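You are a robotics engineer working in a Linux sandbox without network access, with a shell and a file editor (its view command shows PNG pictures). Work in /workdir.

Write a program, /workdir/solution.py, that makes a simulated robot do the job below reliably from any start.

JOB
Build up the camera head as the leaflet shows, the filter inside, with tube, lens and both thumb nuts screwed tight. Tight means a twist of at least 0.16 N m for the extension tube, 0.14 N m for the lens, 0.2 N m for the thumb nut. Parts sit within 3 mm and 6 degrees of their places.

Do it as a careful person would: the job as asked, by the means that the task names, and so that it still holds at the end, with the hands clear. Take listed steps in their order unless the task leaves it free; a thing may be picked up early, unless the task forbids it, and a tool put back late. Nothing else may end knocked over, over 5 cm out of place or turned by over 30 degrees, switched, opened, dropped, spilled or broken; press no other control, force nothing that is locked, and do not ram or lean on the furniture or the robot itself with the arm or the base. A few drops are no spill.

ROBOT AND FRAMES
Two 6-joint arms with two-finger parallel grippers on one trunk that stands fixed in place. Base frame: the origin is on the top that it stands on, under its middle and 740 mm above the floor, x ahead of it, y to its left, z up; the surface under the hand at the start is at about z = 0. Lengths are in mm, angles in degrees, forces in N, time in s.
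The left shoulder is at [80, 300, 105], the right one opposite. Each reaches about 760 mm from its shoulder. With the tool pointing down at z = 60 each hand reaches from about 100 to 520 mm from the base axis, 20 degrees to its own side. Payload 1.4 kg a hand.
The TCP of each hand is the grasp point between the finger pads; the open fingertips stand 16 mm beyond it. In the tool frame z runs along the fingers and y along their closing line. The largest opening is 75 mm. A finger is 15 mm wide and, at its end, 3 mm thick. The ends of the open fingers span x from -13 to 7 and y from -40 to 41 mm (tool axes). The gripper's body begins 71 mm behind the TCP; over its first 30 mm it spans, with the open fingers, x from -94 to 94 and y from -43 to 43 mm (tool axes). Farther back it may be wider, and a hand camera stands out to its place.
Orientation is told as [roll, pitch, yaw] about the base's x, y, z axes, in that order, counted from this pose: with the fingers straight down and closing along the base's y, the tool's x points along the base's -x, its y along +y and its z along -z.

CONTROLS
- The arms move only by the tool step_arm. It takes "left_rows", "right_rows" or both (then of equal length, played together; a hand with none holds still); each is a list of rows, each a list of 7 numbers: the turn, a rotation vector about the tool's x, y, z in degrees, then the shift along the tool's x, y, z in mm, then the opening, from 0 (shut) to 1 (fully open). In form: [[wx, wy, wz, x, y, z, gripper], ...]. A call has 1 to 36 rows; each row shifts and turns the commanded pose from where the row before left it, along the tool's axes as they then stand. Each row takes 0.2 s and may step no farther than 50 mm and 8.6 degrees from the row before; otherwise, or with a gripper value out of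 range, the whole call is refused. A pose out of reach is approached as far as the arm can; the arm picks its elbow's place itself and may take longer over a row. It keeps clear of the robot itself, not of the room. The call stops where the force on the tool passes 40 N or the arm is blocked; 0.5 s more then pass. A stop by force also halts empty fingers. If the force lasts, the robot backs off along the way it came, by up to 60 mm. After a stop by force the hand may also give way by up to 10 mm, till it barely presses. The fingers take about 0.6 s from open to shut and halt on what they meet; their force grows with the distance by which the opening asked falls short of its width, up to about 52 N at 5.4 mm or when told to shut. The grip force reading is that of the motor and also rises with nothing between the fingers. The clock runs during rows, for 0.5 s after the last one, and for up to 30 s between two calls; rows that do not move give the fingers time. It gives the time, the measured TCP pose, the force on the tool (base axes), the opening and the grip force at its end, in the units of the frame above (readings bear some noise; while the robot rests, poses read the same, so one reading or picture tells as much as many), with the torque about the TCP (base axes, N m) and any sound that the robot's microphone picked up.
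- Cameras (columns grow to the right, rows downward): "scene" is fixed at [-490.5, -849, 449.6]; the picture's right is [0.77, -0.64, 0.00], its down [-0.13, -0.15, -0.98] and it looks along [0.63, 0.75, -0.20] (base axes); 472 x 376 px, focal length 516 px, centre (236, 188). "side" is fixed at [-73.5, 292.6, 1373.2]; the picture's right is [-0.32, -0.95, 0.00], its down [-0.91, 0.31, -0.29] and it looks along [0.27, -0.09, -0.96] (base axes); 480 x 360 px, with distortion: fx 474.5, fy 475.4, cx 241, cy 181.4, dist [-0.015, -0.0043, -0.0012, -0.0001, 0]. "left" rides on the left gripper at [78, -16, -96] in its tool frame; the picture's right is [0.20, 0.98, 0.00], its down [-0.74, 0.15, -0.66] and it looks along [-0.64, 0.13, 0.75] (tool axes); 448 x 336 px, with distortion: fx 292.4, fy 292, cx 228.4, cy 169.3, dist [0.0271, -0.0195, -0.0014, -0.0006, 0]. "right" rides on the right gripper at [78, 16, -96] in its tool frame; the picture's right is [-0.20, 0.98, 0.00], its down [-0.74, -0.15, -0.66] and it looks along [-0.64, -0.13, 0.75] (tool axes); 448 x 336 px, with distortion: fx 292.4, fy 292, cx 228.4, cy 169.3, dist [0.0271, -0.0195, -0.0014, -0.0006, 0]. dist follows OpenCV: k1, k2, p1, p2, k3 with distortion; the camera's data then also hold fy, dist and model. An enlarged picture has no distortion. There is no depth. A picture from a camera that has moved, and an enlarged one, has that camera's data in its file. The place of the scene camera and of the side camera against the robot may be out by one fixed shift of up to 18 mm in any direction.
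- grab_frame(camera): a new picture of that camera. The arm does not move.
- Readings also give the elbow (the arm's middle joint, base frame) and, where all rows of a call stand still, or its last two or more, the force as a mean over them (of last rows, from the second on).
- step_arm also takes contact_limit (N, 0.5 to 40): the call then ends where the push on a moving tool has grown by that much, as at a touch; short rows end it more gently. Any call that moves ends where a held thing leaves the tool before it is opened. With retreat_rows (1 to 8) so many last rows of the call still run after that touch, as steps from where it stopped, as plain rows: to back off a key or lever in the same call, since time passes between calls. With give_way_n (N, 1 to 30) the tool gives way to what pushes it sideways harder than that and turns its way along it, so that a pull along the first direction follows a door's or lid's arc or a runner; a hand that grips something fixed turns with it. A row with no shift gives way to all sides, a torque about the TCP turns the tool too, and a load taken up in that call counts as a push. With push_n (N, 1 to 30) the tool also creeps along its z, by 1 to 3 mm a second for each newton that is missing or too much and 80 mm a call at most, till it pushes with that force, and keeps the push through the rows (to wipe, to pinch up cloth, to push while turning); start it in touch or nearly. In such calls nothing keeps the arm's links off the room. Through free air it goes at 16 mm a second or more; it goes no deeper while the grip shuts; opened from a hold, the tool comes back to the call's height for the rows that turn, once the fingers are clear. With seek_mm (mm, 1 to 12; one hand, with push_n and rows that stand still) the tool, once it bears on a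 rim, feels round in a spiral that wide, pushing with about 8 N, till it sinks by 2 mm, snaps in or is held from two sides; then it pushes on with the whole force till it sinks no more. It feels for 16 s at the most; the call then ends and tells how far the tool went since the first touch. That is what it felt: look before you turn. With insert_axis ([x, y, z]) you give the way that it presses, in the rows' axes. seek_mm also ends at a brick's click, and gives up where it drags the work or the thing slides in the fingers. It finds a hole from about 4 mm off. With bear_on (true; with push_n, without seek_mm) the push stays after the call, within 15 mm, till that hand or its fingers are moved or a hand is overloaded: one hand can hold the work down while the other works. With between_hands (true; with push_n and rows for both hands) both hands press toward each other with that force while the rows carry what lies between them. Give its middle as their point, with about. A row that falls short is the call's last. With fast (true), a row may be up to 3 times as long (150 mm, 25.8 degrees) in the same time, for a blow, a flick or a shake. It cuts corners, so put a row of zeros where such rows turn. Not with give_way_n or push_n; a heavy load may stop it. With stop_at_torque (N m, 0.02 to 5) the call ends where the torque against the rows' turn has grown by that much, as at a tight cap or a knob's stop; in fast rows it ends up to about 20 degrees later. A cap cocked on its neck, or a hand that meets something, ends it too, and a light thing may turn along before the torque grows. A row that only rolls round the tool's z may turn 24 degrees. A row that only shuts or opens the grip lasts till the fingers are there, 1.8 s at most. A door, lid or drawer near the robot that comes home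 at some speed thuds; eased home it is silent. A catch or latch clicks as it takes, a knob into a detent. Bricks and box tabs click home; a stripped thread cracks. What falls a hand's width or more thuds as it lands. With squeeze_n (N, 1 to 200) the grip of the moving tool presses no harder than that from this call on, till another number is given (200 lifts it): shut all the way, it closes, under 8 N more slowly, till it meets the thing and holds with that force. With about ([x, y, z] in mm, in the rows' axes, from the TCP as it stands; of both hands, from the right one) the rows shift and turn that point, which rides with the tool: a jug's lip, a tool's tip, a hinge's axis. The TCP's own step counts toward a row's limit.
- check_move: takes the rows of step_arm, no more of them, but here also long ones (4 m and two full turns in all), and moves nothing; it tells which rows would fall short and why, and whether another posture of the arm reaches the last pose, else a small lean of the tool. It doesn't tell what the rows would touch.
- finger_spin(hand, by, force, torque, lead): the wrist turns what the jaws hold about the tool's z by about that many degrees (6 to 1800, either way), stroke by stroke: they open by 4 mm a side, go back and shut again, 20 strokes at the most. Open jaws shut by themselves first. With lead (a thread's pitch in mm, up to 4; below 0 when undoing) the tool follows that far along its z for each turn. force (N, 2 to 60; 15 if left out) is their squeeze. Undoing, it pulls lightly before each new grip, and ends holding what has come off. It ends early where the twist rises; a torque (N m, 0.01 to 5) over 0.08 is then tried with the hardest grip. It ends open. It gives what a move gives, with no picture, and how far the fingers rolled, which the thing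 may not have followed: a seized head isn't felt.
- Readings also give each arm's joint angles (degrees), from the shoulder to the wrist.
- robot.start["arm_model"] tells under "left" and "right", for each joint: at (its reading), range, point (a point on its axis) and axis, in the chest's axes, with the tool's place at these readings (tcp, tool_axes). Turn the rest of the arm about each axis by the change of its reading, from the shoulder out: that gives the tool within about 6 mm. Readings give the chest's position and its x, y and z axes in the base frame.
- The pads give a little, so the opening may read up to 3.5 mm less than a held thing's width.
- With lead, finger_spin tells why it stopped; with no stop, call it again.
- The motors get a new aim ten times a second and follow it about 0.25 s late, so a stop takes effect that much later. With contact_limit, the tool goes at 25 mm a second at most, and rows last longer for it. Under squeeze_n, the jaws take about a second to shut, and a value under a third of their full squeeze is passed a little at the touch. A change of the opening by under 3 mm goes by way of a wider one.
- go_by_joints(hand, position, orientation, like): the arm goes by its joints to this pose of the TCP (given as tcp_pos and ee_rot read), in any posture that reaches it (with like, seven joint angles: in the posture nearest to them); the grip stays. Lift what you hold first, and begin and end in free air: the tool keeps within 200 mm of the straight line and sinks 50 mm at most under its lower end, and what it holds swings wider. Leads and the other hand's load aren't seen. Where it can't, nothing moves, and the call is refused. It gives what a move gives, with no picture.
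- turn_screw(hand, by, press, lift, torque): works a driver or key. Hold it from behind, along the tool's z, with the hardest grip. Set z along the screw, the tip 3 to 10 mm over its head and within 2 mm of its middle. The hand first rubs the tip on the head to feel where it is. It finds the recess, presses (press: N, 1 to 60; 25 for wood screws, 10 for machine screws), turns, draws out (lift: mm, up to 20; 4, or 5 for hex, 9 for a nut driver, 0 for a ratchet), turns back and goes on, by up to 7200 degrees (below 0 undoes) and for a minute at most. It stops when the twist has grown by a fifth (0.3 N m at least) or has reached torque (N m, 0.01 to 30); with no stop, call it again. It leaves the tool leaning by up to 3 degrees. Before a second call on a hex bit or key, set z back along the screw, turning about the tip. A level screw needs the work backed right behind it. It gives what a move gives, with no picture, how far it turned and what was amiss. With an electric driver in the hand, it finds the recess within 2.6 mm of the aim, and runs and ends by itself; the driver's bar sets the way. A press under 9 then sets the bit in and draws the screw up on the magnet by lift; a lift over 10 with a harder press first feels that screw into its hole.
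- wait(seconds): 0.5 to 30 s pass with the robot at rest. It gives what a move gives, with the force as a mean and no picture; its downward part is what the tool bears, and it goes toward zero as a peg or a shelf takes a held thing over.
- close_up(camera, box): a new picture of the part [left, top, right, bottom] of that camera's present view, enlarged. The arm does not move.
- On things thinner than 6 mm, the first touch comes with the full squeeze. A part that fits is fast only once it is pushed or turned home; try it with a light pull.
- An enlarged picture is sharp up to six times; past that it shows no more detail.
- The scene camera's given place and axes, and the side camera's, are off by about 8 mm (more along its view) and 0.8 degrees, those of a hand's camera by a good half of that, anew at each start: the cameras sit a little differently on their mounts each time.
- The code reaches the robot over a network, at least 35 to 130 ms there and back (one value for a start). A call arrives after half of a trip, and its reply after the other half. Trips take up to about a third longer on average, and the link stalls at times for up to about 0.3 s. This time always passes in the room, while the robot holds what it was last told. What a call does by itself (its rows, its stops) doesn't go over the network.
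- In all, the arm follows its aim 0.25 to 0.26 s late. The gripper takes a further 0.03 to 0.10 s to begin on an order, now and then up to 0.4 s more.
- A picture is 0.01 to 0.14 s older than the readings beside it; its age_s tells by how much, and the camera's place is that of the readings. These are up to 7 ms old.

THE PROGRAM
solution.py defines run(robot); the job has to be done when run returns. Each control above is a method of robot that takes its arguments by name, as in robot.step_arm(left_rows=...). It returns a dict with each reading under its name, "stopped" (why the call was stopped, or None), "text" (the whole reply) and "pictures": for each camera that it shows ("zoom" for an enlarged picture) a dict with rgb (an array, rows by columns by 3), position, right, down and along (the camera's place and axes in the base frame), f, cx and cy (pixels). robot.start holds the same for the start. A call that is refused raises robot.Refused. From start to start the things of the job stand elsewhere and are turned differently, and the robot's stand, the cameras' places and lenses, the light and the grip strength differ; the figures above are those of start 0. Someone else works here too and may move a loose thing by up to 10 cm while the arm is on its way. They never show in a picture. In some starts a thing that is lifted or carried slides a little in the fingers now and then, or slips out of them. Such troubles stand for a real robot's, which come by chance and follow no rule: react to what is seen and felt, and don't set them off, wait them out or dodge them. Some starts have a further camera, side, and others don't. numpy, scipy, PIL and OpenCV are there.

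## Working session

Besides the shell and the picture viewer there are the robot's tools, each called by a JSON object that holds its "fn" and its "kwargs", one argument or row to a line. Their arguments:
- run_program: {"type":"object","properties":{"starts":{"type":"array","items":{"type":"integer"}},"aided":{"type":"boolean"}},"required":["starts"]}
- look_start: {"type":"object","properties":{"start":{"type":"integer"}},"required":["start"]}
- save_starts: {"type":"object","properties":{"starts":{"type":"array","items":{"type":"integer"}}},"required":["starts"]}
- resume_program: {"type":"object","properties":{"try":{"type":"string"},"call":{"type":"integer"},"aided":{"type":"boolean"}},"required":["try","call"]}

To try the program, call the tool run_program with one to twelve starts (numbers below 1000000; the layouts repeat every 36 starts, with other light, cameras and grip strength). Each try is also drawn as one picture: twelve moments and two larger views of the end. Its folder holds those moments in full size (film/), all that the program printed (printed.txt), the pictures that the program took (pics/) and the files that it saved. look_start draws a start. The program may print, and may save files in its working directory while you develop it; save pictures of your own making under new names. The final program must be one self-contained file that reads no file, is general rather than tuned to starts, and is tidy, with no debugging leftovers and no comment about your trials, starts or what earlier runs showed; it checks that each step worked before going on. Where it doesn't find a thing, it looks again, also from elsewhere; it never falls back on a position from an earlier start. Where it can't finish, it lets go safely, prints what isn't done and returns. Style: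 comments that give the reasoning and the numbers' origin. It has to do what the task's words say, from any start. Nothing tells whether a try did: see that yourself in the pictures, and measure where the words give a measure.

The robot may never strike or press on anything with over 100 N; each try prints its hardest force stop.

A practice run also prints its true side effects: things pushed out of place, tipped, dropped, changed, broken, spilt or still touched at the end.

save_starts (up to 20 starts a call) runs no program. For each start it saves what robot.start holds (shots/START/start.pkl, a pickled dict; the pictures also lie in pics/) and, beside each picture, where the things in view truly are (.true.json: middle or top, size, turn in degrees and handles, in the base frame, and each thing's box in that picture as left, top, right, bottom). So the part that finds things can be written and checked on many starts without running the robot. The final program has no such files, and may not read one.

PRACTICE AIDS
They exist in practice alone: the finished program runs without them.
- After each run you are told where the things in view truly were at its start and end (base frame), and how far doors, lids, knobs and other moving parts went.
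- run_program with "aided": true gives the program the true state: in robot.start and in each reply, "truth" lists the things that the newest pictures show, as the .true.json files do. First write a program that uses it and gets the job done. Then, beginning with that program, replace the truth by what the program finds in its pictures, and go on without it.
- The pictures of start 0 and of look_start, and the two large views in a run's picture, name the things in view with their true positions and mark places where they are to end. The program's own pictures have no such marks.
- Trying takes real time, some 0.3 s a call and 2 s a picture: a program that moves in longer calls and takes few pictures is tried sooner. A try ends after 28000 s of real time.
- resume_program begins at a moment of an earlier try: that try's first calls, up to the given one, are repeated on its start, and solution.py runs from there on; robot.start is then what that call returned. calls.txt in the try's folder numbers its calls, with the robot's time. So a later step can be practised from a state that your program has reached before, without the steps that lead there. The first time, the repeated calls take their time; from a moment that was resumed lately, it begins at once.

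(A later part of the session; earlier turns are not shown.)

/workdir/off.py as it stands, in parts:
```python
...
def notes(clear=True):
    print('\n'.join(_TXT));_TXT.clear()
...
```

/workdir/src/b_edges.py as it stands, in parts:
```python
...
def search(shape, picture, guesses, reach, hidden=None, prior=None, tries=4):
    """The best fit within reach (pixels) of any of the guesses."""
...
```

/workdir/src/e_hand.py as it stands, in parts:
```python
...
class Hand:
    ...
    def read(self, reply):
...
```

```bash
cd /workdir && python3 see.py 034_start40279 580 622 -r && sed -n 1,235p src/b_edges.py
```

```text
from a_kin import *  #DEV
from functools import cached_property
from itertools import product
from scipy.spatial import ConvexHull


# ----------------------------------------------------------------------------
# Measuring poses in pictures: the edges of a known shape are projected and
# drawn onto the edges that the picture shows.
# ----------------------------------------------------------------------------
EDGE_BINS = 12
FAINT_EDGE, CLEAR_EDGE = 2.5, 9.0   # grey levels a pixel; grain stays under the first


class Picture:
    """An undistorted picture. Points are given in the camera's frame."""

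    def __init__(self, data):
        self.rgb = np.ascontiguousarray(data["rgb"], dtype=np.uint8)
        self.f = float(data["f"])
        self.centre = np.array([data["cx"], data["cy"]]) - 0.5
        self.size = np.array(self.rgb.shape[1::-1])

    def project(self, points):
        return points[..., :2] / np.maximum(points[..., 2:], 1.0) * self.f + self.centre

    def ray(self, pixels):
        xy = (np.asarray(pixels, float) - self.centre) / self.f
        return unit(np.concatenate([xy, np.ones(xy.shape[:-1] + (1,))], axis=-1))

    def contains(self, pixels, border=3):
        return ((pixels >= border) & (pixels <= self.size - 1 - border)).all(axis=-1)

    @cached_property
    def smooth(self):
        return cv2.GaussianBlur(self.rgb.astype(np.float32), (0, 0), 0.8)

    @cached_property
    def edge_distances(self):
        """For each direction, how far every pixel is from an edge that runs that way."""
        gx = cv2.Sobel(self.smooth, cv2.CV_32F, 1, 0)
        gy = cv2.Sobel(self.smooth, cv2.CV_32F, 0, 1)
        edges = cv2.Canny(gx.astype(np.int16), gy.astype(np.int16), 16, 32, L2gradient=True) > 0
        way = np.arctan2(2 * (gx * gy).sum(2), (gx * gx - gy * gy).sum(2)) * EDGE_BINS / (2 * np.pi)
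        return np.array([cv2.distanceTransform((~(edges & (abs(wrap(way - k, EDGE_BINS)) < 1.1))).astype(np.uint8),
                                               cv2.DIST_L2, 3).clip(0, 99) for k in range(EDGE_BINS)])

    def colours(self, pixels):
        grid = pixels.reshape(len(pixels), -1, 2).astype(np.float32)
        found = cv2.remap(self.smooth, grid, None, cv2.INTER_LINEAR, borderMode=cv2.BORDER_REPLICATE)
        return found.reshape(pixels.shape[:-1] + (3,))

    def nearest_edges(self, pixels, normals, reach):
        """Along each normal: the offset of the likeliest edge, and how clear it is (0 to 1)."""
        steps = np.arange(-np.ceil(2 * reach) - 2, np.ceil(2 * reach) + 2.1)
        line = pixels[:, None] + steps[:, None] * normals[:, None]
        along = 1.5 * (normals[:, ::-1] * [1, -1])[:, None]
        before, here, after = self.colours(line - along), self.colours(line), self.colours(line + along)
        mean = (before + here + after) / 3
        slope = np.linalg.norm(mean[:, 2:] - mean[:, :-2], axis=2) / 2
        crossing = np.linalg.norm(after - before, axis=2)[:, 2:-2] / 3
        a, b, c = slope[:, :-2], slope[:, 1:-1], slope[:, 2:]
        peak = (b >= a) & (b > c) & (b > FAINT_EDGE) & (crossing < 0.5 * b + 1)
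        offset = steps[2:-2] + 0.5 * (a - c) / np.minimum(a - 2 * b + c, -1e-6) * peak
        best = np.argmax(peak * np.sqrt(np.minimum(b, 40)) * np.exp(-0.5 * (offset / reach) ** 2), axis=1)
        pick = np.arange(len(pixels)), best
        return offset[pick], peak[pick] * np.minimum(b[pick] / CLEAR_EDGE, 1)


class Shape:
    """A rigid thing with z up.

    Its body is made of rounds (x, y, bore radius, radius, z0, z1), blocks (x0, y0,
    z0, x1, y1, z1) and hulls (corner points). The edges that pictures show of it are
    circles (x, y, radius, z), sides of cylinders (x, y, radius, z0, z1) and lines.
    """

    def __init__(self, rounds=(), blocks=(), hulls=(), circles=(), sides=(), lines=()):
        self.rounds, self.blocks = list(rounds), list(blocks)
        self.hulls = [ConvexHull(corners).equations for corners in hulls]
        self.circles, self.sides, self.lines = list(circles), list(sides), list(lines)
        rim = about(2, np.arange(0, 360, 22.5))[:, :, 0]
        self.pieces = [np.vstack([(x, y, z) + r * rim for z in (z0, z1)]) for x, y, _, r, z0, z1 in rounds]
        self.pieces += [list(product(*zip(b[:3], b[3:]))) for b in blocks] + list(hulls)
        self.corners = np.vstack(self.pieces)
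        self.middle = (self.corners.min(0) + self.corners.max(0)) / 2
        self.reach = np.linalg.norm(self.corners - self.middle, axis=1).max()

    @cached_property
    def skin(self):
        """Points a few mm apart on the body's surface."""
        low, high = self.corners.min(0), self.corners.max(0)
        grid = np.array(list(product(*(np.linspace(a, b, int((b - a) / 7) + 2) for a, b in zip(low, high)))))
        return np.vstack([self.corners, grid[abs(self.distance(grid) + 1.5) < 2]])

    def edges(self, eye, step):
        """Points about step apart on the edges in sight from eye, with their directions."""
        points, ways = [], []
        for x, y, r, z in self.circles:
            a = np.linspace(0, 2 * np.pi, max(10, int(2 * np.pi * r / step)), endpoint=False)
            points.append(np.c_[x + r * np.cos(a), y + r * np.sin(a), z + 0 * a])
            ways.append(np.c_[-np.sin(a), np.cos(a), 0 * a])
        lines = list(self.lines)
        for x, y, r, z0, z1 in self.sides:
            away = np.hypot(eye[0] - x, eye[1] - y)
            for sign in (-1, 1) if away > 1.05 * r else ():
                a = np.arctan2(eye[1] - y, eye[0] - x) + sign * np.arccos(r / away)
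                lines.append([(x + r * np.cos(a), y + r * np.sin(a), z) for z in (z0, z1)])
        for a, b in np.array(lines, float):
            n = max(2, int(np.linalg.norm(np.cross(b - a, unit(eye - a))) / step))
            points.append(a + (np.arange(n)[:, None] + 0.5) / n * (b - a))
            ways.append(np.tile(unit(b - a), (n, 1)))
        points, ways = np.vstack(points), np.vstack(ways)
        seen = ~self.hides(points, eye)
        return points[seen], ways[seen]

    def hides(self, points, eye, grow=-0.25):
        """Whether the body, grown by that many mm, lies between each point and the eye."""
        d = eye - points
        d = np.where(abs(d) < 1e-9, 1e-9, d)
        hidden = np.zeros(len(points), bool)
        if not (np.linalg.norm(np.cross(self.middle - points, unit(d)), axis=1) < self.reach + 2 * abs(grow)).any():
            return hidden
        flat = (d[:, :2] ** 2).sum(1)
        for x, y, bore, r, z0, z1 in self.rounds:
            t0, t1 = (z0 - grow - points[:, 2]) / d[:, 2], (z1 + grow - points[:, 2]) / d[:, 2]
            t0, t1 = np.maximum(np.minimum(t0, t1), 0), np.minimum(np.maximum(t0, t1), 1)
            p = points[:, :2] - (x, y)
            closest = np.clip(-(p * d[:, :2]).sum(1) / flat, t0, t1)
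            r0, r1, least = (np.hypot(*(p + t[:, None] * d[:, :2]).T) for t in (t0, t1, closest))
            hidden |= (t1 > t0) & (least < r + grow) & (np.maximum(r0, r1) > bore - grow)
        for block in np.array(self.blocks, float):
            t0, t1 = (block[:3] - grow - points) / d, (block[3:] + grow - points) / d
            hidden |= np.maximum(np.minimum(t0, t1).max(1), 0) < np.minimum(np.maximum(t0, t1).min(1), 1)
        for faces in self.hulls:
            height, rate = points @ faces[:, :3].T + faces[:, 3] - grow, d @ faces[:, :3].T
            t = -height / np.where(abs(rate) < 1e-9, 1e-9, rate)
            hidden |= np.where(rate < 0, t, 0).max(1) < np.where(rate >= 0, t, 1).min(1)
        return hidden

    def distance(self, points):
        """How far points are from the body; bores count as filled."""
        x, y, z = np.moveaxis(points, -1, 0)
        gaps = [(np.hypot(x - cx, y - cy) - r, np.maximum(z0 - z, z - z1)) for cx, cy, _, r, z0, z1 in self.rounds]
        gaps += [(np.maximum(b[0] - x, x - b[3]), np.maximum(b[1] - y, y - b[4]), np.maximum(b[2] - z, z - b[5]))
                 for b in self.blocks]
        found = [np.linalg.norm(np.maximum(g, 0), axis=0) + np.minimum(np.max(g, axis=0), 0) for g in gaps]
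        return np.min(found + [(points @ faces[:, :3].T + faces[:, 3]).max(-1) for faces in self.hulls], axis=0)


def outline(shape, pose, picture, hidden=None, spacing=5.0):
    """The visible edge points of a shape at pose: in the camera's frame, as pixels, and their normals."""
    points, ways = shape.edges(inv(pose)[:3, 3], spacing * np.linalg.norm(pose[:3, 3]) / picture.f)
    points, ways = apply(pose, points), ways @ pose[:3, :3].T
    pixels = picture.project(points)
    keep = picture.contains(pixels) & (points[:, 2] > 20)
    if hidden is not None:
        keep &= ~hidden(points)
    along = unit(picture.project(points + 0.01 * ways) - pixels)
    return points[keep], pixels[keep], (along[:, ::-1] * [1, -1])[keep]


def nudged(pose, step):
    """pose turned about its own origin by step[:3] and shifted by step[3:], both in the outer axes."""
    return frame(turn(step[:3]) @ pose[:3, :3], pose[:3, 3] + step[3:])


def difference(pose, other):
    return np.r_[turn_of(pose[:3, :3] @ other[:3, :3].T), pose[:3, 3] - other[:3, 3]]


class Fit:
    """A measured pose in a camera's frame, its information matrix, and the share of edges that matched."""

    def __init__(self, pose, information, score, count):
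        self.pose, self.information, self.score, self.count = pose, information, score, count
        self.merit = (score - 0.45) * count   # how many edge points it explains beyond chance


def refine(shape, picture, pose, hidden=None, prior=None, reaches=(5, 4, 3, 2, 1.5, 1.2, 1.2)):
    """Gauss-Newton on the edge offsets. prior is (pose, information) of what was known before."""
    expected, belief = prior or (pose, np.zeros((6, 6)))
    damping = np.diag([0.02] * 3 + [0.005] * 3)
    for reach in reaches:
        points, pixels, normals = outline(shape, pose, picture, hidden)
        if len(points) < 12:
            return Fit(pose, np.zeros((6, 6)), 0.0, len(points))
        offset, clear = picture.nearest_edges(pixels, normals, reach)
        pull = np.c_[normals, -(normals * points[:, :2]).sum(1) / points[:, 2]] * picture.f / points[:, 2:]
        J = np.c_[np.radians(np.cross(points - pose[:3, 3], pull)), pull]
        step, strayed = np.zeros(6), difference(pose, expected)
        for _ in range(4):
            weight = clear / (1 + ((offset - J @ step) / (0.8 * reach)) ** 2) ** 2
            information = J.T @ (J * weight[:, None]) / reach ** 2
            step = np.linalg.solve(information + belief + damping, J.T @ (weight * offset) / reach ** 2 - belief @ strayed)
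        pose = nudged(pose, step)
    score = np.mean(np.sqrt(clear) * np.exp(-0.5 * ((offset - J @ step) / 1.3) ** 2))
    return Fit(pose, information, score, len(points))


def matches(shape, picture, guesses, reach, hidden=None):
    """Slides each guess up to reach pixels over the picture. Gives the poses where edges lie nearest, the best first."""
    near = np.exp(-0.5 * (picture.edge_distances[:, ::2, ::2] / 3) ** 2)
    near -= 0.7 * np.array([cv2.blur(layer, (21, 21)) for layer in near])   # print and clutter match anything
    n = int(reach / 2) + 1
    near = np.pad(near, ((0, 0), (n, n + 1), (n, n + 1)))
    found = []
    for pose in guesses:
        points, pixels, normals = outline(shape, pose, picture, hidden, spacing=7.0)
        if len(points) < 10:
            continue
        bins = np.round(np.arctan2(normals[:, 1], normals[:, 0]) * EDGE_BINS / np.pi).astype(int) % EDGE_BINS
        votes = np.zeros((2 * n + 1, 2 * n + 1), np.float32)
        for k, (u, v) in zip(bins, np.round(pixels / 2).astype(int)):
            votes += near[k, v:v + 2 * n + 1, u:u + 2 * n + 1]
        middle = pixels.mean(0)
        for _ in range(2):
            _, best, _, at = cv2.minMaxLoc(votes)
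            swing = turn_onto(picture.ray(middle), picture.ray(middle + 2 * (np.array(at) - n)))
            found.append((best / len(points), frame(swing) @ pose))
            cv2.circle(votes, at, 4, -1e3, -1)
    return [pose for _, pose in sorted(found, key=lambda item: -item[0])]


def search(shape, picture, guesses, reach, hidden=None, prior=None, tries=4):
    """The best fit within reach (pixels) of any of the guesses."""
    fits = [refine(shape, picture, pose, hidden, prior) for pose in matches(shape, picture, guesses, reach, hidden)[:tries]]
    best = max(fits, key=lambda fit: fit.score, default=Fit(guesses[0], np.zeros((6, 6)), 0.0, 0))
    while 0.25 < best.score < 0.85:   # it may have caught on some of its edges only: reach farther
        fit = max((refine(shape, picture, best.pose, hidden, prior, (far, far, 0.7 * far, 4, 3, 2, 1.5, 1.2, 1.2))
                   for far in (6, 13)), key=lambda fit: fit.score)
        if fit.score < best.score + 0.01:
            break
        best = fit
    return best
```

View /workdir/v/a.png

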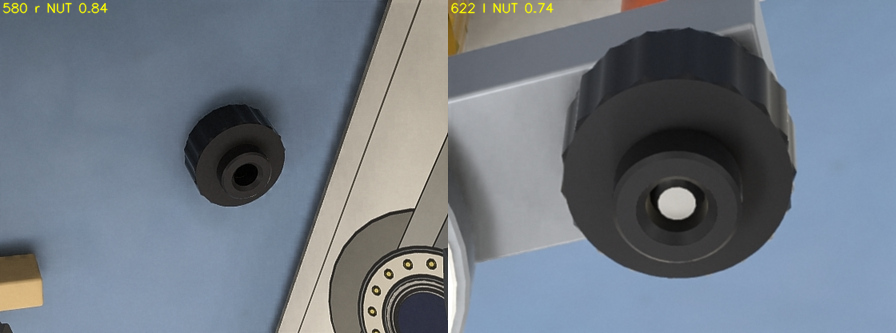

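```bash
cd /workdir && cat > t44.py <<'E'
import re,glob,collections,numpy as np
rows=collections.defaultdict(list)
for d in sorted(glob.glob('runs/0[23]*')):
    try: L=open(d+'/notes.txt').read().splitlines()
    except: continue
    g=collections.defaultdict(list)
    for l in L:
        m=re.search(r'fit (\d+) \w+ (\w+) ([\d.]+) (\d+) at \[(.*?)\] tilt ([\d.]+)',l)
        if m: g[(int(m[1]),m[2])].append((float(m[3]),int(m[4]),[float(x) for x in m[5].split()],float(m[6])))
    for (n,k),f in g.items():
        if len(f) in (3,4) and k not in('BASE','SPACER','BOARD','REST','LEAFLET'):
            mer=lambda x:(x[0]-.45)*x[1]
            up=[x for x in f if x[3]<25 and x[0]>.6]; dn=[x for x in f if x[3]>150 and x[0]>.6]
            if up and dn:
                u=max(up,key=mer); w=max(dn,key=mer)
                rows[k].append((mer(w)/mer(u),d[5:],n,u[0],u[1],u[2][2],w[0],w[1],w[2][2]))
            elif up: rows[k+'_only_up'].append(0)
            elif dn: rows[k+'_only_dn'].append((d,n))
for k,v in rows.items():
    print(k,len(v))
    if 'only_up' not in k:
        for r in sorted(v)[::-1][:8]: print('   ',r)
E
python3 t44.py | cut -c1-150
```

```text
LIGHT_only_up 162
LIGHT 86
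    (0.6462228870605834, '027_start181', 65, 0.73, 191, -0.2, 0.72, 128, 13.0)
    (0.5619565217391305, '023_start132', 63, 0.85, 207, 1.4, 0.78, 141, 12.5)
    (0.5616348055372447, '028_start240', 71, 0.82, 205, 1.5, 0.75, 142, 12.5)
    (0.5383731324224237, '022_start127', 65, 0.86, 191, 0.6, 0.79, 124, 9.8)
    (0.5381037567084079, '032_start236', 70, 0.88, 195, 0.6, 0.77, 141, 10.3)
    (0.5347500000000001, '023_start139', 64, 0.85, 200, 1.0, 0.76, 138, 10.5)
    (0.5136268343815514, '032_start219', 68, 0.9, 212, 0.9, 0.8, 140, 10.0)
    (0.5105044377036287, '027_start180', 66, 0.88, 207, 0.4, 0.77, 142, 11.0)
TUBE_only_up 100
FILTER 113
    (0.7974549310710499, '022_start131', 79, 0.86, 138, 1.0, 0.93, 94, 9.8)
    (0.7265700483091788, '022_start120', 385, 0.9, 138, -0.4, 0.92, 96, 8.8)
    (0.7172108467072497, '023_start134', 79, 0.97, 139, -1.0, 0.99, 96, 8.3)
    (0.7150000000000002, '024_start176', 88, 0.95, 144, 5.4, 0.97, 99, 14.8)
    (0.7149214295647338, '032_start236', 84, 0.96, 141, -0.8, 0.98, 97, 8.3)
    (0.712521055586749, '032_start231', 92, 0.97, 137, -1.9, 0.99, 94, 7.3)
    (0.7092924126172209, '023_start142', 80, 0.96, 138, 0.1, 0.97, 96, 9.3)
    (0.7090301003344481, '024_start150', 82, 0.97, 138, -0.5, 0.98, 96, 8.8)
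LENS 96
    (1.398601398601398, '032_start235', 97, 0.67, 13, -24.4, 0.7, 16, 13.1)
    (1.0227272727272727, '034_start151985', 91, 0.77, 231, 5.9, 0.75, 252, 54.4)
    (0.9911504424778761, '034_start40279', 93, 0.76, 226, 4.5, 0.73, 248, 53.4)
    (0.9636943642716086, '032_start246', 86, 0.74, 227, 0.3, 0.71, 244, 49.2)
    (0.9498873873873872, '023_start141', 82, 0.77, 222, -0.7, 0.73, 241, 48.0)
    (0.9495515695067264, '028_start230', 92, 0.77, 223, 0.8, 0.73, 242, 48.9)
    (0.9371145079109681, '024_start163', 84, 0.78, 226, 0.7, 0.74, 241, 48.9)
    (0.9294696555494807, '022_start127', 89, 0.76, 59, -6.1, 0.79, 50, 31.2)
NUT 150
    (1.2857495069033533, '034_start40279', 580, 0.84, 104, -6.0, 0.8, 149, 13.3)
    (0.7650000000000002, '021_start118', 165, 0.7, 32, 0.7, 0.63, 34, 23.6)
    (0.6283149734802123, '023_start142', 93, 0.88, 114, -1.0, 0.65, 154, 18.7)
    (0.5883921246923708, '034_start328162', 543, 0.91, 106, -0.2, 0.64, 151, 19.3)
    (0.5765947888589398, '022_start127', 92, 0.87, 106, -0.9, 0.62, 151, 18.6)
    (0.5758731433159374, '023_start140', 136, 0.92, 106, -0.1, 0.64, 151, 19.5)
    (0.5735849056603773, '032_start231', 107, 0.9, 106, 0.8, 0.63, 152, 20.2)
    (0.5714285714285714, '021_start117', 95, 0.9, 105, 0.4, 0.63, 150, 19.8)
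CARTON_only_up 41
NUT_only_up 46
LIGHT_only_dn 1
    ('runs/022_start120', 799)
LENS_only_up 2
FILTER_only_up 1
TUBE 1
    (2.445114076625053, '034_start784340', 199, 0.68, 202, -0.5, 0.85, 284, 16.1)
```

```bash
cd /workdir && cat src/g_plan.py
```

```text
from f_see import *  #DEV


# ----------------------------------------------------------------------------
# Choosing grips. A part is taken across its diameter. The tool may lean about
# the closing line, as the wrist can't hold it upright when it is high or far out.
# With a lean of 50 degrees or more, a part that lies can be set down standing.
# ----------------------------------------------------------------------------
PAD = np.array([0.5, 0.0, 12.0])   # middle of the pads just behind the fingertips, in the tool's frame
SPINS = np.arange(0, 360, 10)
HOVER = 45.0   # from so high over its grip a part is in full view, and clear of the fingers
LOOSE = 7.0    # by so much the jaws open to let go: enough for an aim 3 mm off, yet they pass between the studs


@dataclass(eq=False)
class Seat:
    """Where a part goes. Heights are counted from there."""
    kind: Kind
    pose: np.ndarray     # in the camera base's frame
    entry: float = 0.0   # here the part first meets its rim or stud
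    inside: float = 9.0  # below this it has surely gone in
    rest: float = 0.0    # this far it can be lowered in the fingers
    twist: float = 0.0   # N m that make it tight, if it is screwed


@dataclass
class Plan:
    hand: Hand
    seat: Seat
    grip: np.ndarray   # the tool in the part's frame
    opening: float
    hover: float       # from this height the hand comes down, and so far it lifts
    aside: np.ndarray  # the shift that frees the part for lifting
    end: np.ndarray    # the tool's pose with the part seated
    worth: float


class HemmedIn(Trouble):
    """No hand has the room or the reach that a step needs."""


def grip(height, spin, lean):
    """The tool's pose in a part's frame, with the pads on its axis at that height.

    A leaning fingertip's corner reaches lower, so it is set higher by as much.
    """
    R = about(2, spin) @ about(1, -np.asarray(lean)) @ TOOL_DOWN
    return frame(R, np.multiply.outer(height + 1.5 * abs(np.sin(np.radians(2 * lean))), UP) - R @ PAD)


def upward(*lifts):
    return np.outer(lifts, UP)


def lowest(part):
    return apply(part.pose, part.shape.corners)[:, 2].min()


def way_aside(cell, part):
    """The least shift after which a part on the bench can rise past the base's plate and what is built on it."""
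    overhead = [thing for thing in cell.things if thing is cell.base or thing.on_base is not None]
    swept = apply(part.pose, part.shape.skin) + upward(*range(14, 130, 4))[:, None]
    for length in range(0, 61, 6) if lowest(part) < PLATE_TOP / 2 else ():
        shifts = length * about(2, range(0, 360, 30 if length else 360))[:, :, 0]
        room = [min(thing.distance(swept + shift).min() for thing in overhead) for shift in shifts]
        if max(room) > 8:
            return shifts[np.argmax(room)]
    return np.zeros(3)


def ease(hand, tools, shifts, gap, part):
    """How well the hand can stand round a part, at these shifts from each tool pose; below 0 if it can't.

    Clearance counts up to 12 mm, distance from the joint stops up to 15 degrees.
    Where nothing else will do, the soft arm may just brush a thing.
    """
    flat = tools.reshape(-1, 4, 4)
    q = np.array([hand.postures(shifted(flat, shift)) for shift in shifts])
    margin = np.minimum(hand.margin(q), np.nan_to_num(q[..., 2]) - 22).min(axis=0)   # at 14 degrees the elbow is straight
    room, usable = np.full(len(flat), 12.0), margin > 2
    balls = gripper_balls(hand.name, round(gap))
    # Over the bench, the gripper needs more room the farther from its tips, for an error in its lean.
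    heights = apply(flat, balls[:, :3])[..., 2] - balls[:, 3] - 0.04 * (FINGER_END - balls[:, 2])
    usable &= heights.min(axis=1) + shifts[:, 2].min() > 0.5
    for shifted_q in q:
        if usable.any():
            room[usable] = np.minimum(room[usable], hand.clearance(shifted_q[usable], gap, [part], bench=False))
            usable &= room > -1.5
    worth = np.sqrt(room.clip(0, 12) / 12) + 0.2 * room.clip(None, 0) + 0.5 * np.sqrt(margin.clip(0, 15) / 15)
    for tool in hand.shunned:
        alike = np.einsum("nij,ij->n", flat[:, :3, :3], tool[:3, :3]) > 1 + 2 * np.cos(np.radians(25))
        worth -= 0.4 * (alike & (np.linalg.norm(flat[:, :3, 3] - tool[:3, 3], axis=1) < 30))
    return np.where(usable, worth, -9).reshape(tools.shape[:-2])


def plan_strokes(hand, part, seat):
    """The longest free stroke round a part on its thread: its worth, the lean, and the spins from start to end."""
    spins, leans, kind, best = np.arange(0, 360, 4), np.arange(-40, 46, 5), part.kind, (0, None, None)
    tools = hand.cell.base.pose @ seat.pose @ grip(kind.grip_height, spins, leans[:, None])
    free = ease(hand, tools, upward(0, seat.rest + 1), kind.width + LOOSE, part) > 1.0
    way_in = ease(hand, tools, upward(15, 30, HOVER) + seat.rest * UP, kind.width + LOOSE, part) > 0.7
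    for lean, row, entries in zip(leans, free, way_in):
        for first in np.nonzero(row & ~np.roll(row, 1))[0]:
            count = np.argmin(np.roll(row, -first)) - 1
            middle, span = spins[first] + 2 * count, min(4 * count, 160)
            worth = span * (1 - 0.012 * abs(lean)) * np.roll(entries, -first)[count // 2]
            if worth > best[0]:
                best = worth, lean, middle + np.linspace(span / 2, -span / 2, 2 * int(span / 16) + 3)
    return best


def hidden_from(hand, tools, part, pose):
    """How much of a part at that pose the hand's camera can't see, for one pose of the tool or each of many."""
    near = [thing for thing in hand.cell.things if thing is not part and thing.distance(pose[:3, 3]) < 100]
    eyes = apply(tools, camera_mount(hand.name)[:3, 3])
    return hidden_share([hand.cell.base] + near, apply(pose, part.shape.corners[::3]) + 2 * UP, eyes)


def ease_at(hand, part, seat, ends):
    """How well the hand can lower a part to its seat, for each of the tool's poses there. Upright and in full view is best."""
    lifts = upward(*np.linspace(seat.rest + 3, seat.entry + 20, int(seat.entry / 25) + 2))
    lean = np.degrees(np.arccos(np.clip(-ends[..., 2, 2], -1, 1)))
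    worth = ease(hand, ends, lifts, part.kind.width + LOOSE, part) - 0.007 * lean
    for lift, weight in zip(upward(seat.entry, 0), (0.4, 0.25)):
        worth -= weight * np.sqrt(hidden_from(hand, shifted(ends, lift), part, shifted(hand.cell.base.pose @ seat.pose, lift)))
    # Seen nearly along its axis, a part's far rim merges with the near one, and its tilt is misread.
    sight = unit(apply(ends, camera_mount(hand.name)[:3, 3]) - apply(hand.cell.base.pose @ seat.pose, part.shape.middle))
    worth -= 0.15 * (elevation(sight) > 78)
    if part.kind is RED_FILTER and seat.entry:
        # It has least play and stands out least from the fingers, so its height there must be seen well.
        # A flat view or a steep one doesn't show that, and a second grip is the lesser risk.
        worth -= 0.8 * (lean > 23) + 0.45 * (ends[..., 2, 0] > np.sin(np.radians(12)))
    return worth


def plan_move(hand, part, seats):
    """For each seat, the best way for that hand to bring the part there."""
    kind = part.kind
    leans = np.arange(-65, 66, 5) if part.pose[2, 2] > 0.8 else np.arange(-180, 180, 5)
    height = kind.grip_height
    if part.pose[2, 2] < -0.8:   # pads that are less than 9 mm over the bench leave the tool little room to lean
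        height = min(height, kind.shape.corners[:, 2].max() - 9)
    elif part.pose[2, 2] < 0.8:   # held far from its middle, a lying part would droop
        height = min(height, kind.shape.middle[2] + 2)
    grips = grip(height, SPINS, leans[:, None])
    aside = way_aside(hand.cell, part)
    # Where there's little room the jaws open less, or the hand also stays lower: opening, hover, and what that costs.
    ways = [(min(kind.width + 16, WIDEST), HOVER, 0), (kind.width + LOOSE, HOVER, 0.15), (kind.width + LOOSE, 22, 0.4)]
    taking = []
    for opening, hover, cost in ways:
        lifts = upward(*np.linspace(12, hover, int(hover / 25) + 2))
        shifts = np.unique(np.vstack([upward(0), lifts, lifts + aside]), axis=0)
        taking.append(ease(hand, part.pose @ grips, shifts, opening, part) - cost)
    taking = np.array(taking) - 0.5 * hidden_from(hand, part.pose @ grips, part, part.pose)
    plans = []
    for seat in seats:
        ends = hand.cell.base.pose @ seat.pose @ grips
        worth = taking.max(axis=0)[:, :, None] + ease_at(hand, part, seat, ends)[:, None, :]
        if kind is RING_LIGHT:   # it fits two ways round only, and is held best square to its arms
            worth -= 9 * ((SPINS[:, None] - SPINS) % 180 != 0) + 9 * (abs(wrap(SPINS, 180)) > 45) + 0.004 * abs(wrap(SPINS, 180))
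        lean, take, put = np.unravel_index(worth.argmax(), worth.shape)
        opening, hover, _ = ways[taking[:, lean, take].argmax()]
        plans.append(Plan(hand, seat, grips[lean, take], opening, hover, aside, ends[lean, put], worth.max()))
    return plans


def spare_places(cell, part, hands):
    """Places on the bench with room round them, and within easy reach of these hands."""
    others = [thing for thing in cell.things if thing is not part]
    room = np.minimum(room_on_map(others, 5), room_on_map(others, PLATE_TOP)) - part.shape.reach
    strain = sum(((np.linalg.norm(MAP - FOOT[hand.name][:2], axis=-1) - 350) / 130) ** 2 for hand in hands)
    in_front = (MAP[..., 0] > 130) & (abs(MAP[..., 1]) < 400)
    score = np.where(in_front & (room > 20), np.minimum(room, 90) / 25 - strain, -9)
    return [np.r_[MAP[row, column], 0] for value, row, column in peaks(score, 3, 50) if value > -9]


def stop_at(cell, kind, place, yaw=0, tilt=0):
    """A seat on the bench."""
    return Seat(kind, inv(cell.base.pose) @ resting(kind, about(2, yaw) @ about(1, tilt), place))


def plan_next(cell, part, seat):
    """The next move toward the seat: right there if a hand can, else upright to a better place on the bench.

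    A part that can't be stood up as it is gets laid on its side first, its top toward the robot;
    one that is upside down may be let go 10 degrees short of that, from where it settles on its rim.
    """
    def best(plans):
        return max(plans, key=lambda plan: plan.worth)

    plans = [plan_move(hand, part, [seat])[0] for hand in cell.hands]
    for tilt, hands in product((0, 90, 100), [cell.hands] + [[hand] for hand in cell.hands]):
        if best(plans).worth > (2.0 if not tilt and len(hands) > 1 else 0.6):   # a move with room to spare is worth 3
            break
        yaws = (120, 180, 240) if tilt or part.kind is RING_LIGHT else (0,)
        stops = [stop_at(cell, part.kind, place, yaw, tilt) for place in spare_places(cell, part, hands) for yaw in yaws]
        for stop, *firsts in zip(stops, *(plan_move(hand, part, stops) for hand in hands)):
            first, there = best(firsts), Thing(part.shape, cell.base.pose @ stop.pose, part.kind)
            if first.worth - 0.6 > max(best(plans).worth, 0):
                goals = [seat, stop_at(cell, part.kind, there.middle)] if tilt else [seat]
                second = best(plan for hand in cell.hands for plan in plan_move(hand, there, goals))
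                first.worth = min(first.worth, second.worth) - 0.6   # a second grip has to be worth its risk
                plans.append(first)
    note('plans', [(p.hand.name, round(p.worth, 2)) for p in plans])  #DEV
    if best(plans).worth < 0:
        raise HemmedIn(f"no hand can move the {part.kind.name}")
    return best(plans)
```

```bash
cd /workdir && cat exp/e15.py; cat exp/none.py; cat build.py; cat ed.py; grep -n "def restore" -A45 solution.py | head -90
```

```text
def run(robot):
    L=_pickle.load(open('/workdir/runs/028_start227/log.pkl','rb'))
    clock=robot.start['clock'];n=min((e for e in L if 'reply' in e and 'clock' in e['reply']),key=lambda e:abs(e['reply']['clock']-clock))['n']
    e=min((e for e in L if e['call']=='checkpoint' and 'done' in e['name']),key=lambda e:abs(e['n']-n));print(e['name'])
    cell=restore(robot,e['state']);cell.unmapped.clear()
    for h in cell.hands: h.synchronise()
    for i in {'done 1':[1],'done 2':[2],'done 7':[6,7]}[e['name']]:
        cell.park();seat=STEPS[i];part=next(t for t in cell.things if t.on_base is not None and np.allclose(t.on_base,seat.pose));part.on_base=None
        s=Screwing(cell,part,seat);hand=s.hand;hand.opening=s.kind.width+LOOSE
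        hand.travel(hand.postures(s.tools(s.middle,HOVER)));sight_base(hand);s.look()
        hand.line(s.tools(s.middle),2*GENTLE);sight_base(hand);s.look()
        for rep in range(2):
            s.swing_to(max(s.middle-35,s.spins[-1]));out=[]
            for spin in np.arange(s.spin+2.5,min(s.middle+35,s.spins[0]),2.5):
                out.append(round(-100*s.turn(np.array([spin]),0.65)[hand.name+'_torque'][2]))
            print(s.kind.name,out)
        s.swing_to(s.middle);withdraw(hand)

"""build.py [exp/file.py]  -> solution.py ; without an argument builds the final program"""
import sys,glob,re
dev=sys.argv[1:]
imports=[];body=[]
for f in sorted(glob.glob('/workdir/src/[a-z]_*.py')):
    part=[]
    for line in open(f):
        if re.match(r'from [a-z]_\w+ import \*',line): continue
        if line.rstrip().endswith('#DEV') and not dev: continue
        if re.match(r'(from \S+ )?import ',line): imports.append(line); continue
        part.append(line)
    body.append(''.join(part).strip('\n')+'\n')
froms={};plain=set()
for l in imports:
    m=re.match(r'from (\S+) import (.*)',l)
    if m: froms.setdefault(m[1],set()).update(x.strip() for x in m[2].split(','))
    else: plain.add(l)
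F=lambda ms:''.join(f"from {m} import {', '.join(sorted(froms[m]))}\n" for m in sorted(ms))
head=F(m for m in froms if not m.startswith('scipy'))+'\n'+''.join(sorted(plain))+F(m for m in froms if m.startswith('scipy'))
try: doc=open('/workdir/src/header.txt').read()
except FileNotFoundError: doc=''
text=doc+head+'\n'+'\n\n'.join(body)
if dev: text+=''.join('\n\n'+open(f).read() for f in dev+['/workdir/exp/hook.py'])
open('/workdir/solution.py','w').write(text)
compile(text,'solution.py','exec');print(len(text.splitlines()),'lines')
def rep(f,*pairs):
    p=f if '/' in f else __import__('glob').glob(f'/workdir/src/{f}_*.py')[0]
    s=open(p).read()
    for a,b in zip(pairs[::2],pairs[1::2]):
        if isinstance(a,tuple):
            assert s.count(a[0])==1,(s.count(a[0]),a[0]); i=s.index(a[0]); j=s.index(a[1],i+1) if a[1] else len(s); s=s[:i]+b+s[j:]
        else:
            assert s.count(a)==1,(s.count(a),a); s=s.replace(a,b)
    open(p,'w').write(s)
2052:def restore(robot,state):
2053-    cell=Cell(robot);b=cell.belief;b.x=state['x'].copy();b.nominal=dict(state['nominal'])
2054-    if 'cov' in state: b.covariance=state['cov'].copy()
2055-    kinds={k.name:k for k in globals().values() if isinstance(k,Kind)}
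2056-    cell.things=[]
2057-    for name,pose,kind,on in state['things']:
2058-        t=Thing(globals().get(name,POLE),pose,kinds.get(kind));t.on_base=on;cell.things.append(t)
2059-        if name=='BASE': cell.base=t
2060-    for h,(q,gap,aim,op,load) in zip(cell.hands,state['hands']):
2061-        h.q,h.gap,h.aim,h.opening,h.load=q,gap,aim,op,(cell.things[load] if load is not None else None)
2062-    return cell
2063-def resume(robot,run,name):
2064-    e=[e for e in _pickle.load(open(f'/workdir/runs/{run}/log.pkl','rb')) if e['call']=='checkpoint' and e['name']==name][-1]
2065-    _N[0]=e['n'];return restore(robot,e['state'])
2066-_run=run
2067-def run(robot):
2068-    t=_time.time();c=_time.process_time();note('begin')
2069-    try: _run(_Rec(robot))
2070-    except Exception: note(_tb.format_exc()); print(_tb.format_exc()[-900:])
2071-    note('end real',_time.time()-t,'cpu',_time.process_time()-c); print(_TXT[-1])
2072-    _pickle.dump(_LOG,open('log.pkl','wb')); open('notes.txt','w').write('\n'.join(_TXT)+'\n')
```

```bash
cd /workdir && cat src/e_hand.py
```

```text
from d_belief import *  #DEV


# ----------------------------------------------------------------------------
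# Moving an arm.
# ----------------------------------------------------------------------------
# Friction leaves each joint this many degrees short of its aim; the shoulder's grows with its load.
DEAD_BAND = np.array([0.3, 0.1, 0.55, 0.5, 0.45, 0.46])
DEAD_BAND_PER_MM = np.array([0.0, 0.0019, 0.0, 0.0, 0.0, 0.0])
LASH = np.array([0.1, 0.0, 0.0, 0.0, 0.0, 0.06])   # the joints that bear no weight trail their motors
# Every move of a joint ends a little at random, so small ones are left to as few as can do them:
# the shoulder for the height, and the two that tip the wrist, whose levers are short.
FINE = np.eye(6)[[1, 3, 4]]
PERCH = np.array([0.0, -35.0, 86.0, 84.0, 85.0, 95.0])   # drawn in and high up, the camera looking down
PARKED = PERCH - (30, 0, 0, 0, 0, 0)                     # swung outward, out of the other arm's way
BRISK, CARRYING, GENTLE = 170.0, 110.0, 25.0             # mm/s
ROW_TIME = 0.2
FIRM = 25.0    # N of squeeze to carry a part
BERTH = 55.0   # the robot refuses to bring one arm much nearer than this to the other


class Trouble(Exception):
    """A step did not go as planned."""


class Missing(Trouble):
    """A thing was not found in a full search."""


class Thing:
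    def __init__(self, shape, pose, kind=None):
        self.shape, self.pose, self.kind = shape, pose, kind
        self.on_base = None   # its pose in the camera base's frame, once it is built in

    @property
    def middle(self):
        return apply(self.pose, self.shape.middle)

    def distance(self, points):
        return self.shape.distance(apply(inv(self.pose), points))


class Cell:
    """The robot and what is known of the things round it."""

    def __init__(self, robot):
        self.robot, self.belief = robot, Belief()
        self.things = [Thing(POLE, frame())] + [Thing(ARM_FOOT, frame(p=p * (1, 1, 0))) for p in FOOT.values()]
        # Till the bench is mapped, the hands stay above anything that may stand on it.
        self.unmapped = [Thing(Shape(blocks=[(120, -900, 0, 900, 900, 110), (400, -900, 0, 900, 900, 250)]), frame())]
        self.base = None
        self.last = robot.start  #DEV
        self.hands = [Hand(self, name) for name in MIRROR]
        self.hands[0].other, self.hands[1].other = self.hands[::-1]

    def call(self, control, **arguments):
        try:
            reply = getattr(self.robot, control)(**arguments)
        except self.robot.Refused as refusal:
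            raise Trouble(f"{control} was refused: {refusal}") from refusal
        for hand in self.hands:
            hand.read(reply)
        self.last = reply if "clock" in reply and control != "close_up" else self.last  #DEV
        self.refresh()
        return reply

    def park(self):
        for hand in sorted(self.hands, key=lambda hand: -hand.pose[2, 3]):
            hand.park()

    def refresh(self):
        """Brings the poses of the base, of what is built on it and of what is held up to date."""
        if self.base:
            self.base.pose = self.belief.pose("base")
        for thing in self.things:
            if thing.on_base is not None:
                thing.pose = self.base.pose @ thing.on_base
        for hand in self.hands:
            if hand.load:
                hand.load.pose = hand.pose @ self.belief.pose("held")


class Hand:
    def __init__(self, cell, name):
        self.cell, self.belief, self.name = cell, cell.belief, name
        self.q, self.other = PERCH, None
        self.load = self.origin = None   # what it holds; to which pose, how far and from what height that was lifted
        self.shunned = []                # poses of the tool at which the present step has gone wrong
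        self.leaning = False             # whether a link touched something in the last move
        self.read(cell.robot.start)
        self.aim, self.opening, self.squeeze = forward(name, self.q), WIDEST, FIRM
        self.trim = np.zeros((2, 6))   # what this arm's joints add to the dead band, backward and forward

    def read(self, reply):
        if self.name + "_tcp_pos" not in reply:
            return
        R = Rotation.from_euler("xyz", reply[self.name + "_ee_rot"], degrees=True).as_matrix() @ TOOL_DOWN
        q = postures(self.name, frame(R, reply[self.name + "_tcp_pos"]))
        q = np.clip(self.q, q - LASH, q + LASH)
        self.belief.moved(self.name, np.maximum(abs(q - self.q) - 0.04, 0))
        self.q, self.gap = q, min(round(4 * reply[self.name + "_finger_gap"]) / 4, WIDEST)

    @property
    def pose(self):
        return self.belief.tool(self.name, self.q)

    def postures(self, T):
        return self.belief.postures(self.name, T)

    def margin(self, q):
        """Degrees left to the nearest joint stop, as read or truly; below zero where a pose is out of reach."""
        true = q + self.belief[self.name, "zero"]
        return np.nan_to_num(np.minimum(np.minimum(q, true) - Q_MIN, Q_MAX - np.maximum(q, true)), nan=-90.0).min(axis=-1)

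    def check_reach(self, path):
        if self.margin(np.array(path)).min() < -5:
            raise Trouble(f"a pose is out of the {self.name} arm's reach")

    def bodies(self):
        """Upper arm, forearm and gripper, as things in the other hand's way or view."""
        places = chain(self.name, self.q)[1]
        links = [Thing(ARM_LINK, frame(turn_onto(UP, b - a), a)) for a, b in zip(places[:2], places[1:3])]
        return links + [Thing(gripper_shape(self.gap), self.pose)]

    def clearance(self, q, gap, ignore=(), bench=True):
        """For each posture, the least distance of arm and load from anything else."""
        q = np.asarray(q)
        tools, places = self.belief.tool(self.name, q), chain(self.name, q)[1]
        balls = gripper_balls(self.name, round(gap))
        s = np.linspace(0, 1, 6)[:, None]
        points = [apply(tools, balls[:, :3]), places[:, 1:2] * (1 - s) + places[:, 2:3] * s, places[:, 3:]]
        radii = [balls[:, 3], np.full(len(s), 50), (45, 48)]
        if self.load and self.load not in ignore:
            points.append(apply(tools @ self.belief.pose("held"), self.load.shape.skin))
            radii.append(np.zeros(len(self.load.shape.skin)))
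        points, radii = np.concatenate(points, axis=1), np.concatenate(radii)
        least = np.minimum((points[..., 2] - radii).min(axis=1), 60) if bench else np.full(len(q), 60.0)
        for thing, berth in [(t, 0) for t in self.cell.things + self.cell.unmapped] + [(t, BERTH) for t in self.other.bodies()]:
            if thing is self.load or thing in ignore:
                continue
            corners = apply(thing.pose, thing.shape.corners)
            outside = np.maximum(corners.min(0) - points, points - corners.max(0)).max(axis=-1) - radii - berth
            rows, columns = np.nonzero(outside < least[:, None])
            if len(rows):
                np.minimum.at(least, rows, thing.distance(points[rows, columns]) - radii[columns] - berth)
        return least

    def synchronise(self, aim=None):
        """Rows are steps, so the robot's aim can drift from the one reckoned here. This sets it outright."""
        self.aim = forward(self.name, np.clip(self.q, Q_MIN + 0.5, Q_MAX - 0.5)) if aim is None else aim
        angles = Rotation.from_matrix(self.aim[:3, :3] @ TOOL_DOWN).as_euler("xyz", degrees=True)
        self.cell.call("go_by_joints", hand=self.name, position=self.aim[:3, 3].tolist(), orientation=angles.tolist(),
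                       like=np.insert(self.q, 2, 0).tolist())

    def send(self, aims, **stop):
        """Plays these poses. Any stop but one that is asked for is trouble."""
        steps = []
        for before, aim in zip([self.aim, *aims], aims):
            step = difference(aim, before)
            count = int(max(np.linalg.norm(step[:3]) / 8.5, np.linalg.norm(step[3:]) / 49)) + 1   # a row's limits
            steps += [blend(before, aim, (k + 1) / count) for k in range(count)]
        aims = steps
        for first in range(0, len(aims), 36):
            rows = []
            for aim in aims[first:first + 36]:
                step = inv(self.aim) @ aim
                rows.append([*turn_of(step).round(1), *step[:3, 3].round(1), self.opening / WIDEST])
                self.aim = self.aim @ frame(turn(rows[-1][:3]), rows[-1][3:6])
            reply = self.cell.call("step_arm", **{self.name + "_rows": rows}, squeeze_n=self.squeeze, **stop)
            if stop and "torque" in (reply["stopped"] or ""):
                self.aim = forward(self.name, self.q)
                break
            backing_off, self.leaning = self.leaning, "leant on" in reply["text"]
            if reply["stopped"] or "out of reach" in reply["text"] or self.leaning and not backing_off:
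                self.synchronise()
                raise Trouble(f"the {self.name} arm {reply['stopped'] or 'fell short of a pose or met something'}")
        return reply

    def play(self, path, learning=0.0, jaws_first=False, **stop):
        """One row for each posture, aimed ahead by what friction will take. A miss corrects that by a share."""
        self.check_reach(path)
        lean, aims, joints = 0, [self.aim] * jaws_first, np.arange(6)
        for before, q in zip([self.q, *path], path):
            lean = np.clip(lean + (q - before) / 0.05, -1, 1)
            band = DEAD_BAND + DEAD_BAND_PER_MM * outreach(q) + self.trim[1 * (lean > 0), joints]
            aims.append(forward(self.name, np.clip(q + lean * band, Q_MIN, Q_MAX)))
        reply = self.send(aims + aims[-1:], **stop)
        self.trim[1 * (lean > 0), joints] += learning * np.clip(lean * (path[-1] - self.q), -0.5, 0.5)
        self.trim = self.trim.clip(-0.3, 0.45)
        return reply

    def spread(self, waypoints):
        """Postures at short steps through the waypoints, and the way gone at each; a degree counts as 5 mm."""
        path = np.vstack([waypoints[0]] + [np.linspace(a, b, int(abs(b - a).max() / 1.5) + 2)[1:]
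                                           for a, b in zip(waypoints, waypoints[1:])])
        tools = forward(self.name, path)
        steps = inv(tools[:-1]) @ tools[1:]
        lengths = np.maximum(np.linalg.norm(steps[:, :3, 3], axis=1),
                             5 * np.degrees(Rotation.from_matrix(steps[:, :3, :3]).magnitude()))
        return path, np.r_[0, np.cumsum(np.maximum(lengths, 3 * abs(np.diff(path, axis=0)).max(axis=1)) + 1e-6)]

    def glide(self, waypoints, speed):
        """Through these postures, easing in and out."""
        self.check_reach(waypoints)
        path, gone = self.spread([self.q, *waypoints])
        rows = np.arange(int(gone[-1] / (speed * ROW_TIME)) + 3)
        times = np.cumsum(np.minimum(np.minimum(rows, rows[::-1]) + 1, 3))
        return self.play(np.array([np.interp(times / times[-1] * gone[-1], gone, joint) for joint in path.T]).T, 0.15)

    def line(self, T, speed):
        here = self.pose
        return self.glide(self.postures(np.array([blend(here, T, s) for s in np.linspace(0.1, 1, 10)])), speed)

    def travel(self, goal):
        """To a posture by the joints, with the arm raised, drawn in or swung out as far as it takes to clear everything."""
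        def lifted(q):
            raised = [q - (0, by, 0, 0, 0, 0) for by in (0, 6, 13, 22, 35, 50) if q[1] - by > -45 or not by]
            plumb = [self.postures(shifted(self.belief.tool(self.name, q), z * UP)) for z in (40, 90)]
            plumb = [p for p in plumb if self.margin(p) > 0]
            drawn_in = [[p, np.r_[q[0], PERCH[1:3], q[3:]]] for p in raised[::3] + plumb[-1:]]
            swung_out = [[p, p - (25, 0, 0, 0, 0, 0)] for p in raised[::3]]
            return [[p] for p in raised + plumb] + drawn_in + swung_out

        self.check_reach([goal])
        gap = self.gap if self.load else self.opening
        wanted = min(20, *self.clearance([self.q, goal], gap)) - 1
        routes = [out + back[::-1] + [goal] for out in lifted(self.q) for back in lifted(goal)]
        best, best_room = None, min(wanted, 2)
        for route in sorted(routes, key=lambda route: abs(np.diff([self.q, *route], axis=0))[:, :3].sum()):
            room = self.clearance(self.spread([self.q, *route])[0], gap).min()
            if room > best_room:
                best, best_room = route, room
            if room > wanted:
                break
        if best is None:
            raise Trouble(f"the {self.name} arm has no free way")
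        self.glide(best, CARRYING if self.load else BRISK)

    @property
    def parked(self):
        return abs(self.q - PARKED).max() < 3

    def park(self):
        if not self.parked:
            self.travel(PARKED)
            self.synchronise(self.aim)

    def levers(self, point):
        """How far a point of the tool goes for a degree of each of the fine joints."""
        return (apply(self.belief.tool(self.name, self.q + 0.1 * FINE), point) - apply(self.pose, point)) / 0.1

    def inch(self, point, shift, least=0.25, learning=0.5):
        """Shifts a point of the tool by a few mm."""
        levers = self.levers(point)
        angles = np.linalg.solve(levers @ levers.T + 0.2 * np.eye(3), levers @ shift)
        step = (angles * (abs(angles) * np.linalg.norm(levers, axis=1) > least)) @ FINE
        self.play(self.q + np.linspace(0, step, int(np.linalg.norm(shift) / 2) + 2)[1:], learning)

    def settle(self, T, point, sideways, upright=1.0, tries=8):
        """Corrects till that point of the tool is within so many mm of where it would be with the tool at T."""
        for done in range(tries):
            miss = apply(T, point) - apply(self.pose, point)
            askew = np.linalg.norm(difference(T, self.pose)[:3])
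            note('      settle', miss, askew)  #DEV
            if np.hypot(*miss[:2]) < sideways and abs(miss[2]) < upright and askew < 1.2:
                return
            if done > 1 and np.linalg.norm(miss) > 10:   # more than friction accounts for
                raise Trouble(f"something is in the {self.name} hand's way")
            if np.hypot(*miss[:2]) < 2.0 and askew < 0.8:
                self.inch(point, miss * (1, 1, abs(miss[2]) > 0.6 * upright), 0.6 * sideways)
            else:
                self.glide([self.postures(T)], 2 * GENTLE)

    def set_jaws(self, opening, squeeze=FIRM):
        self.opening, self.squeeze = float(min(opening, WIDEST)), squeeze
        self.send([self.aim] * 2)
```

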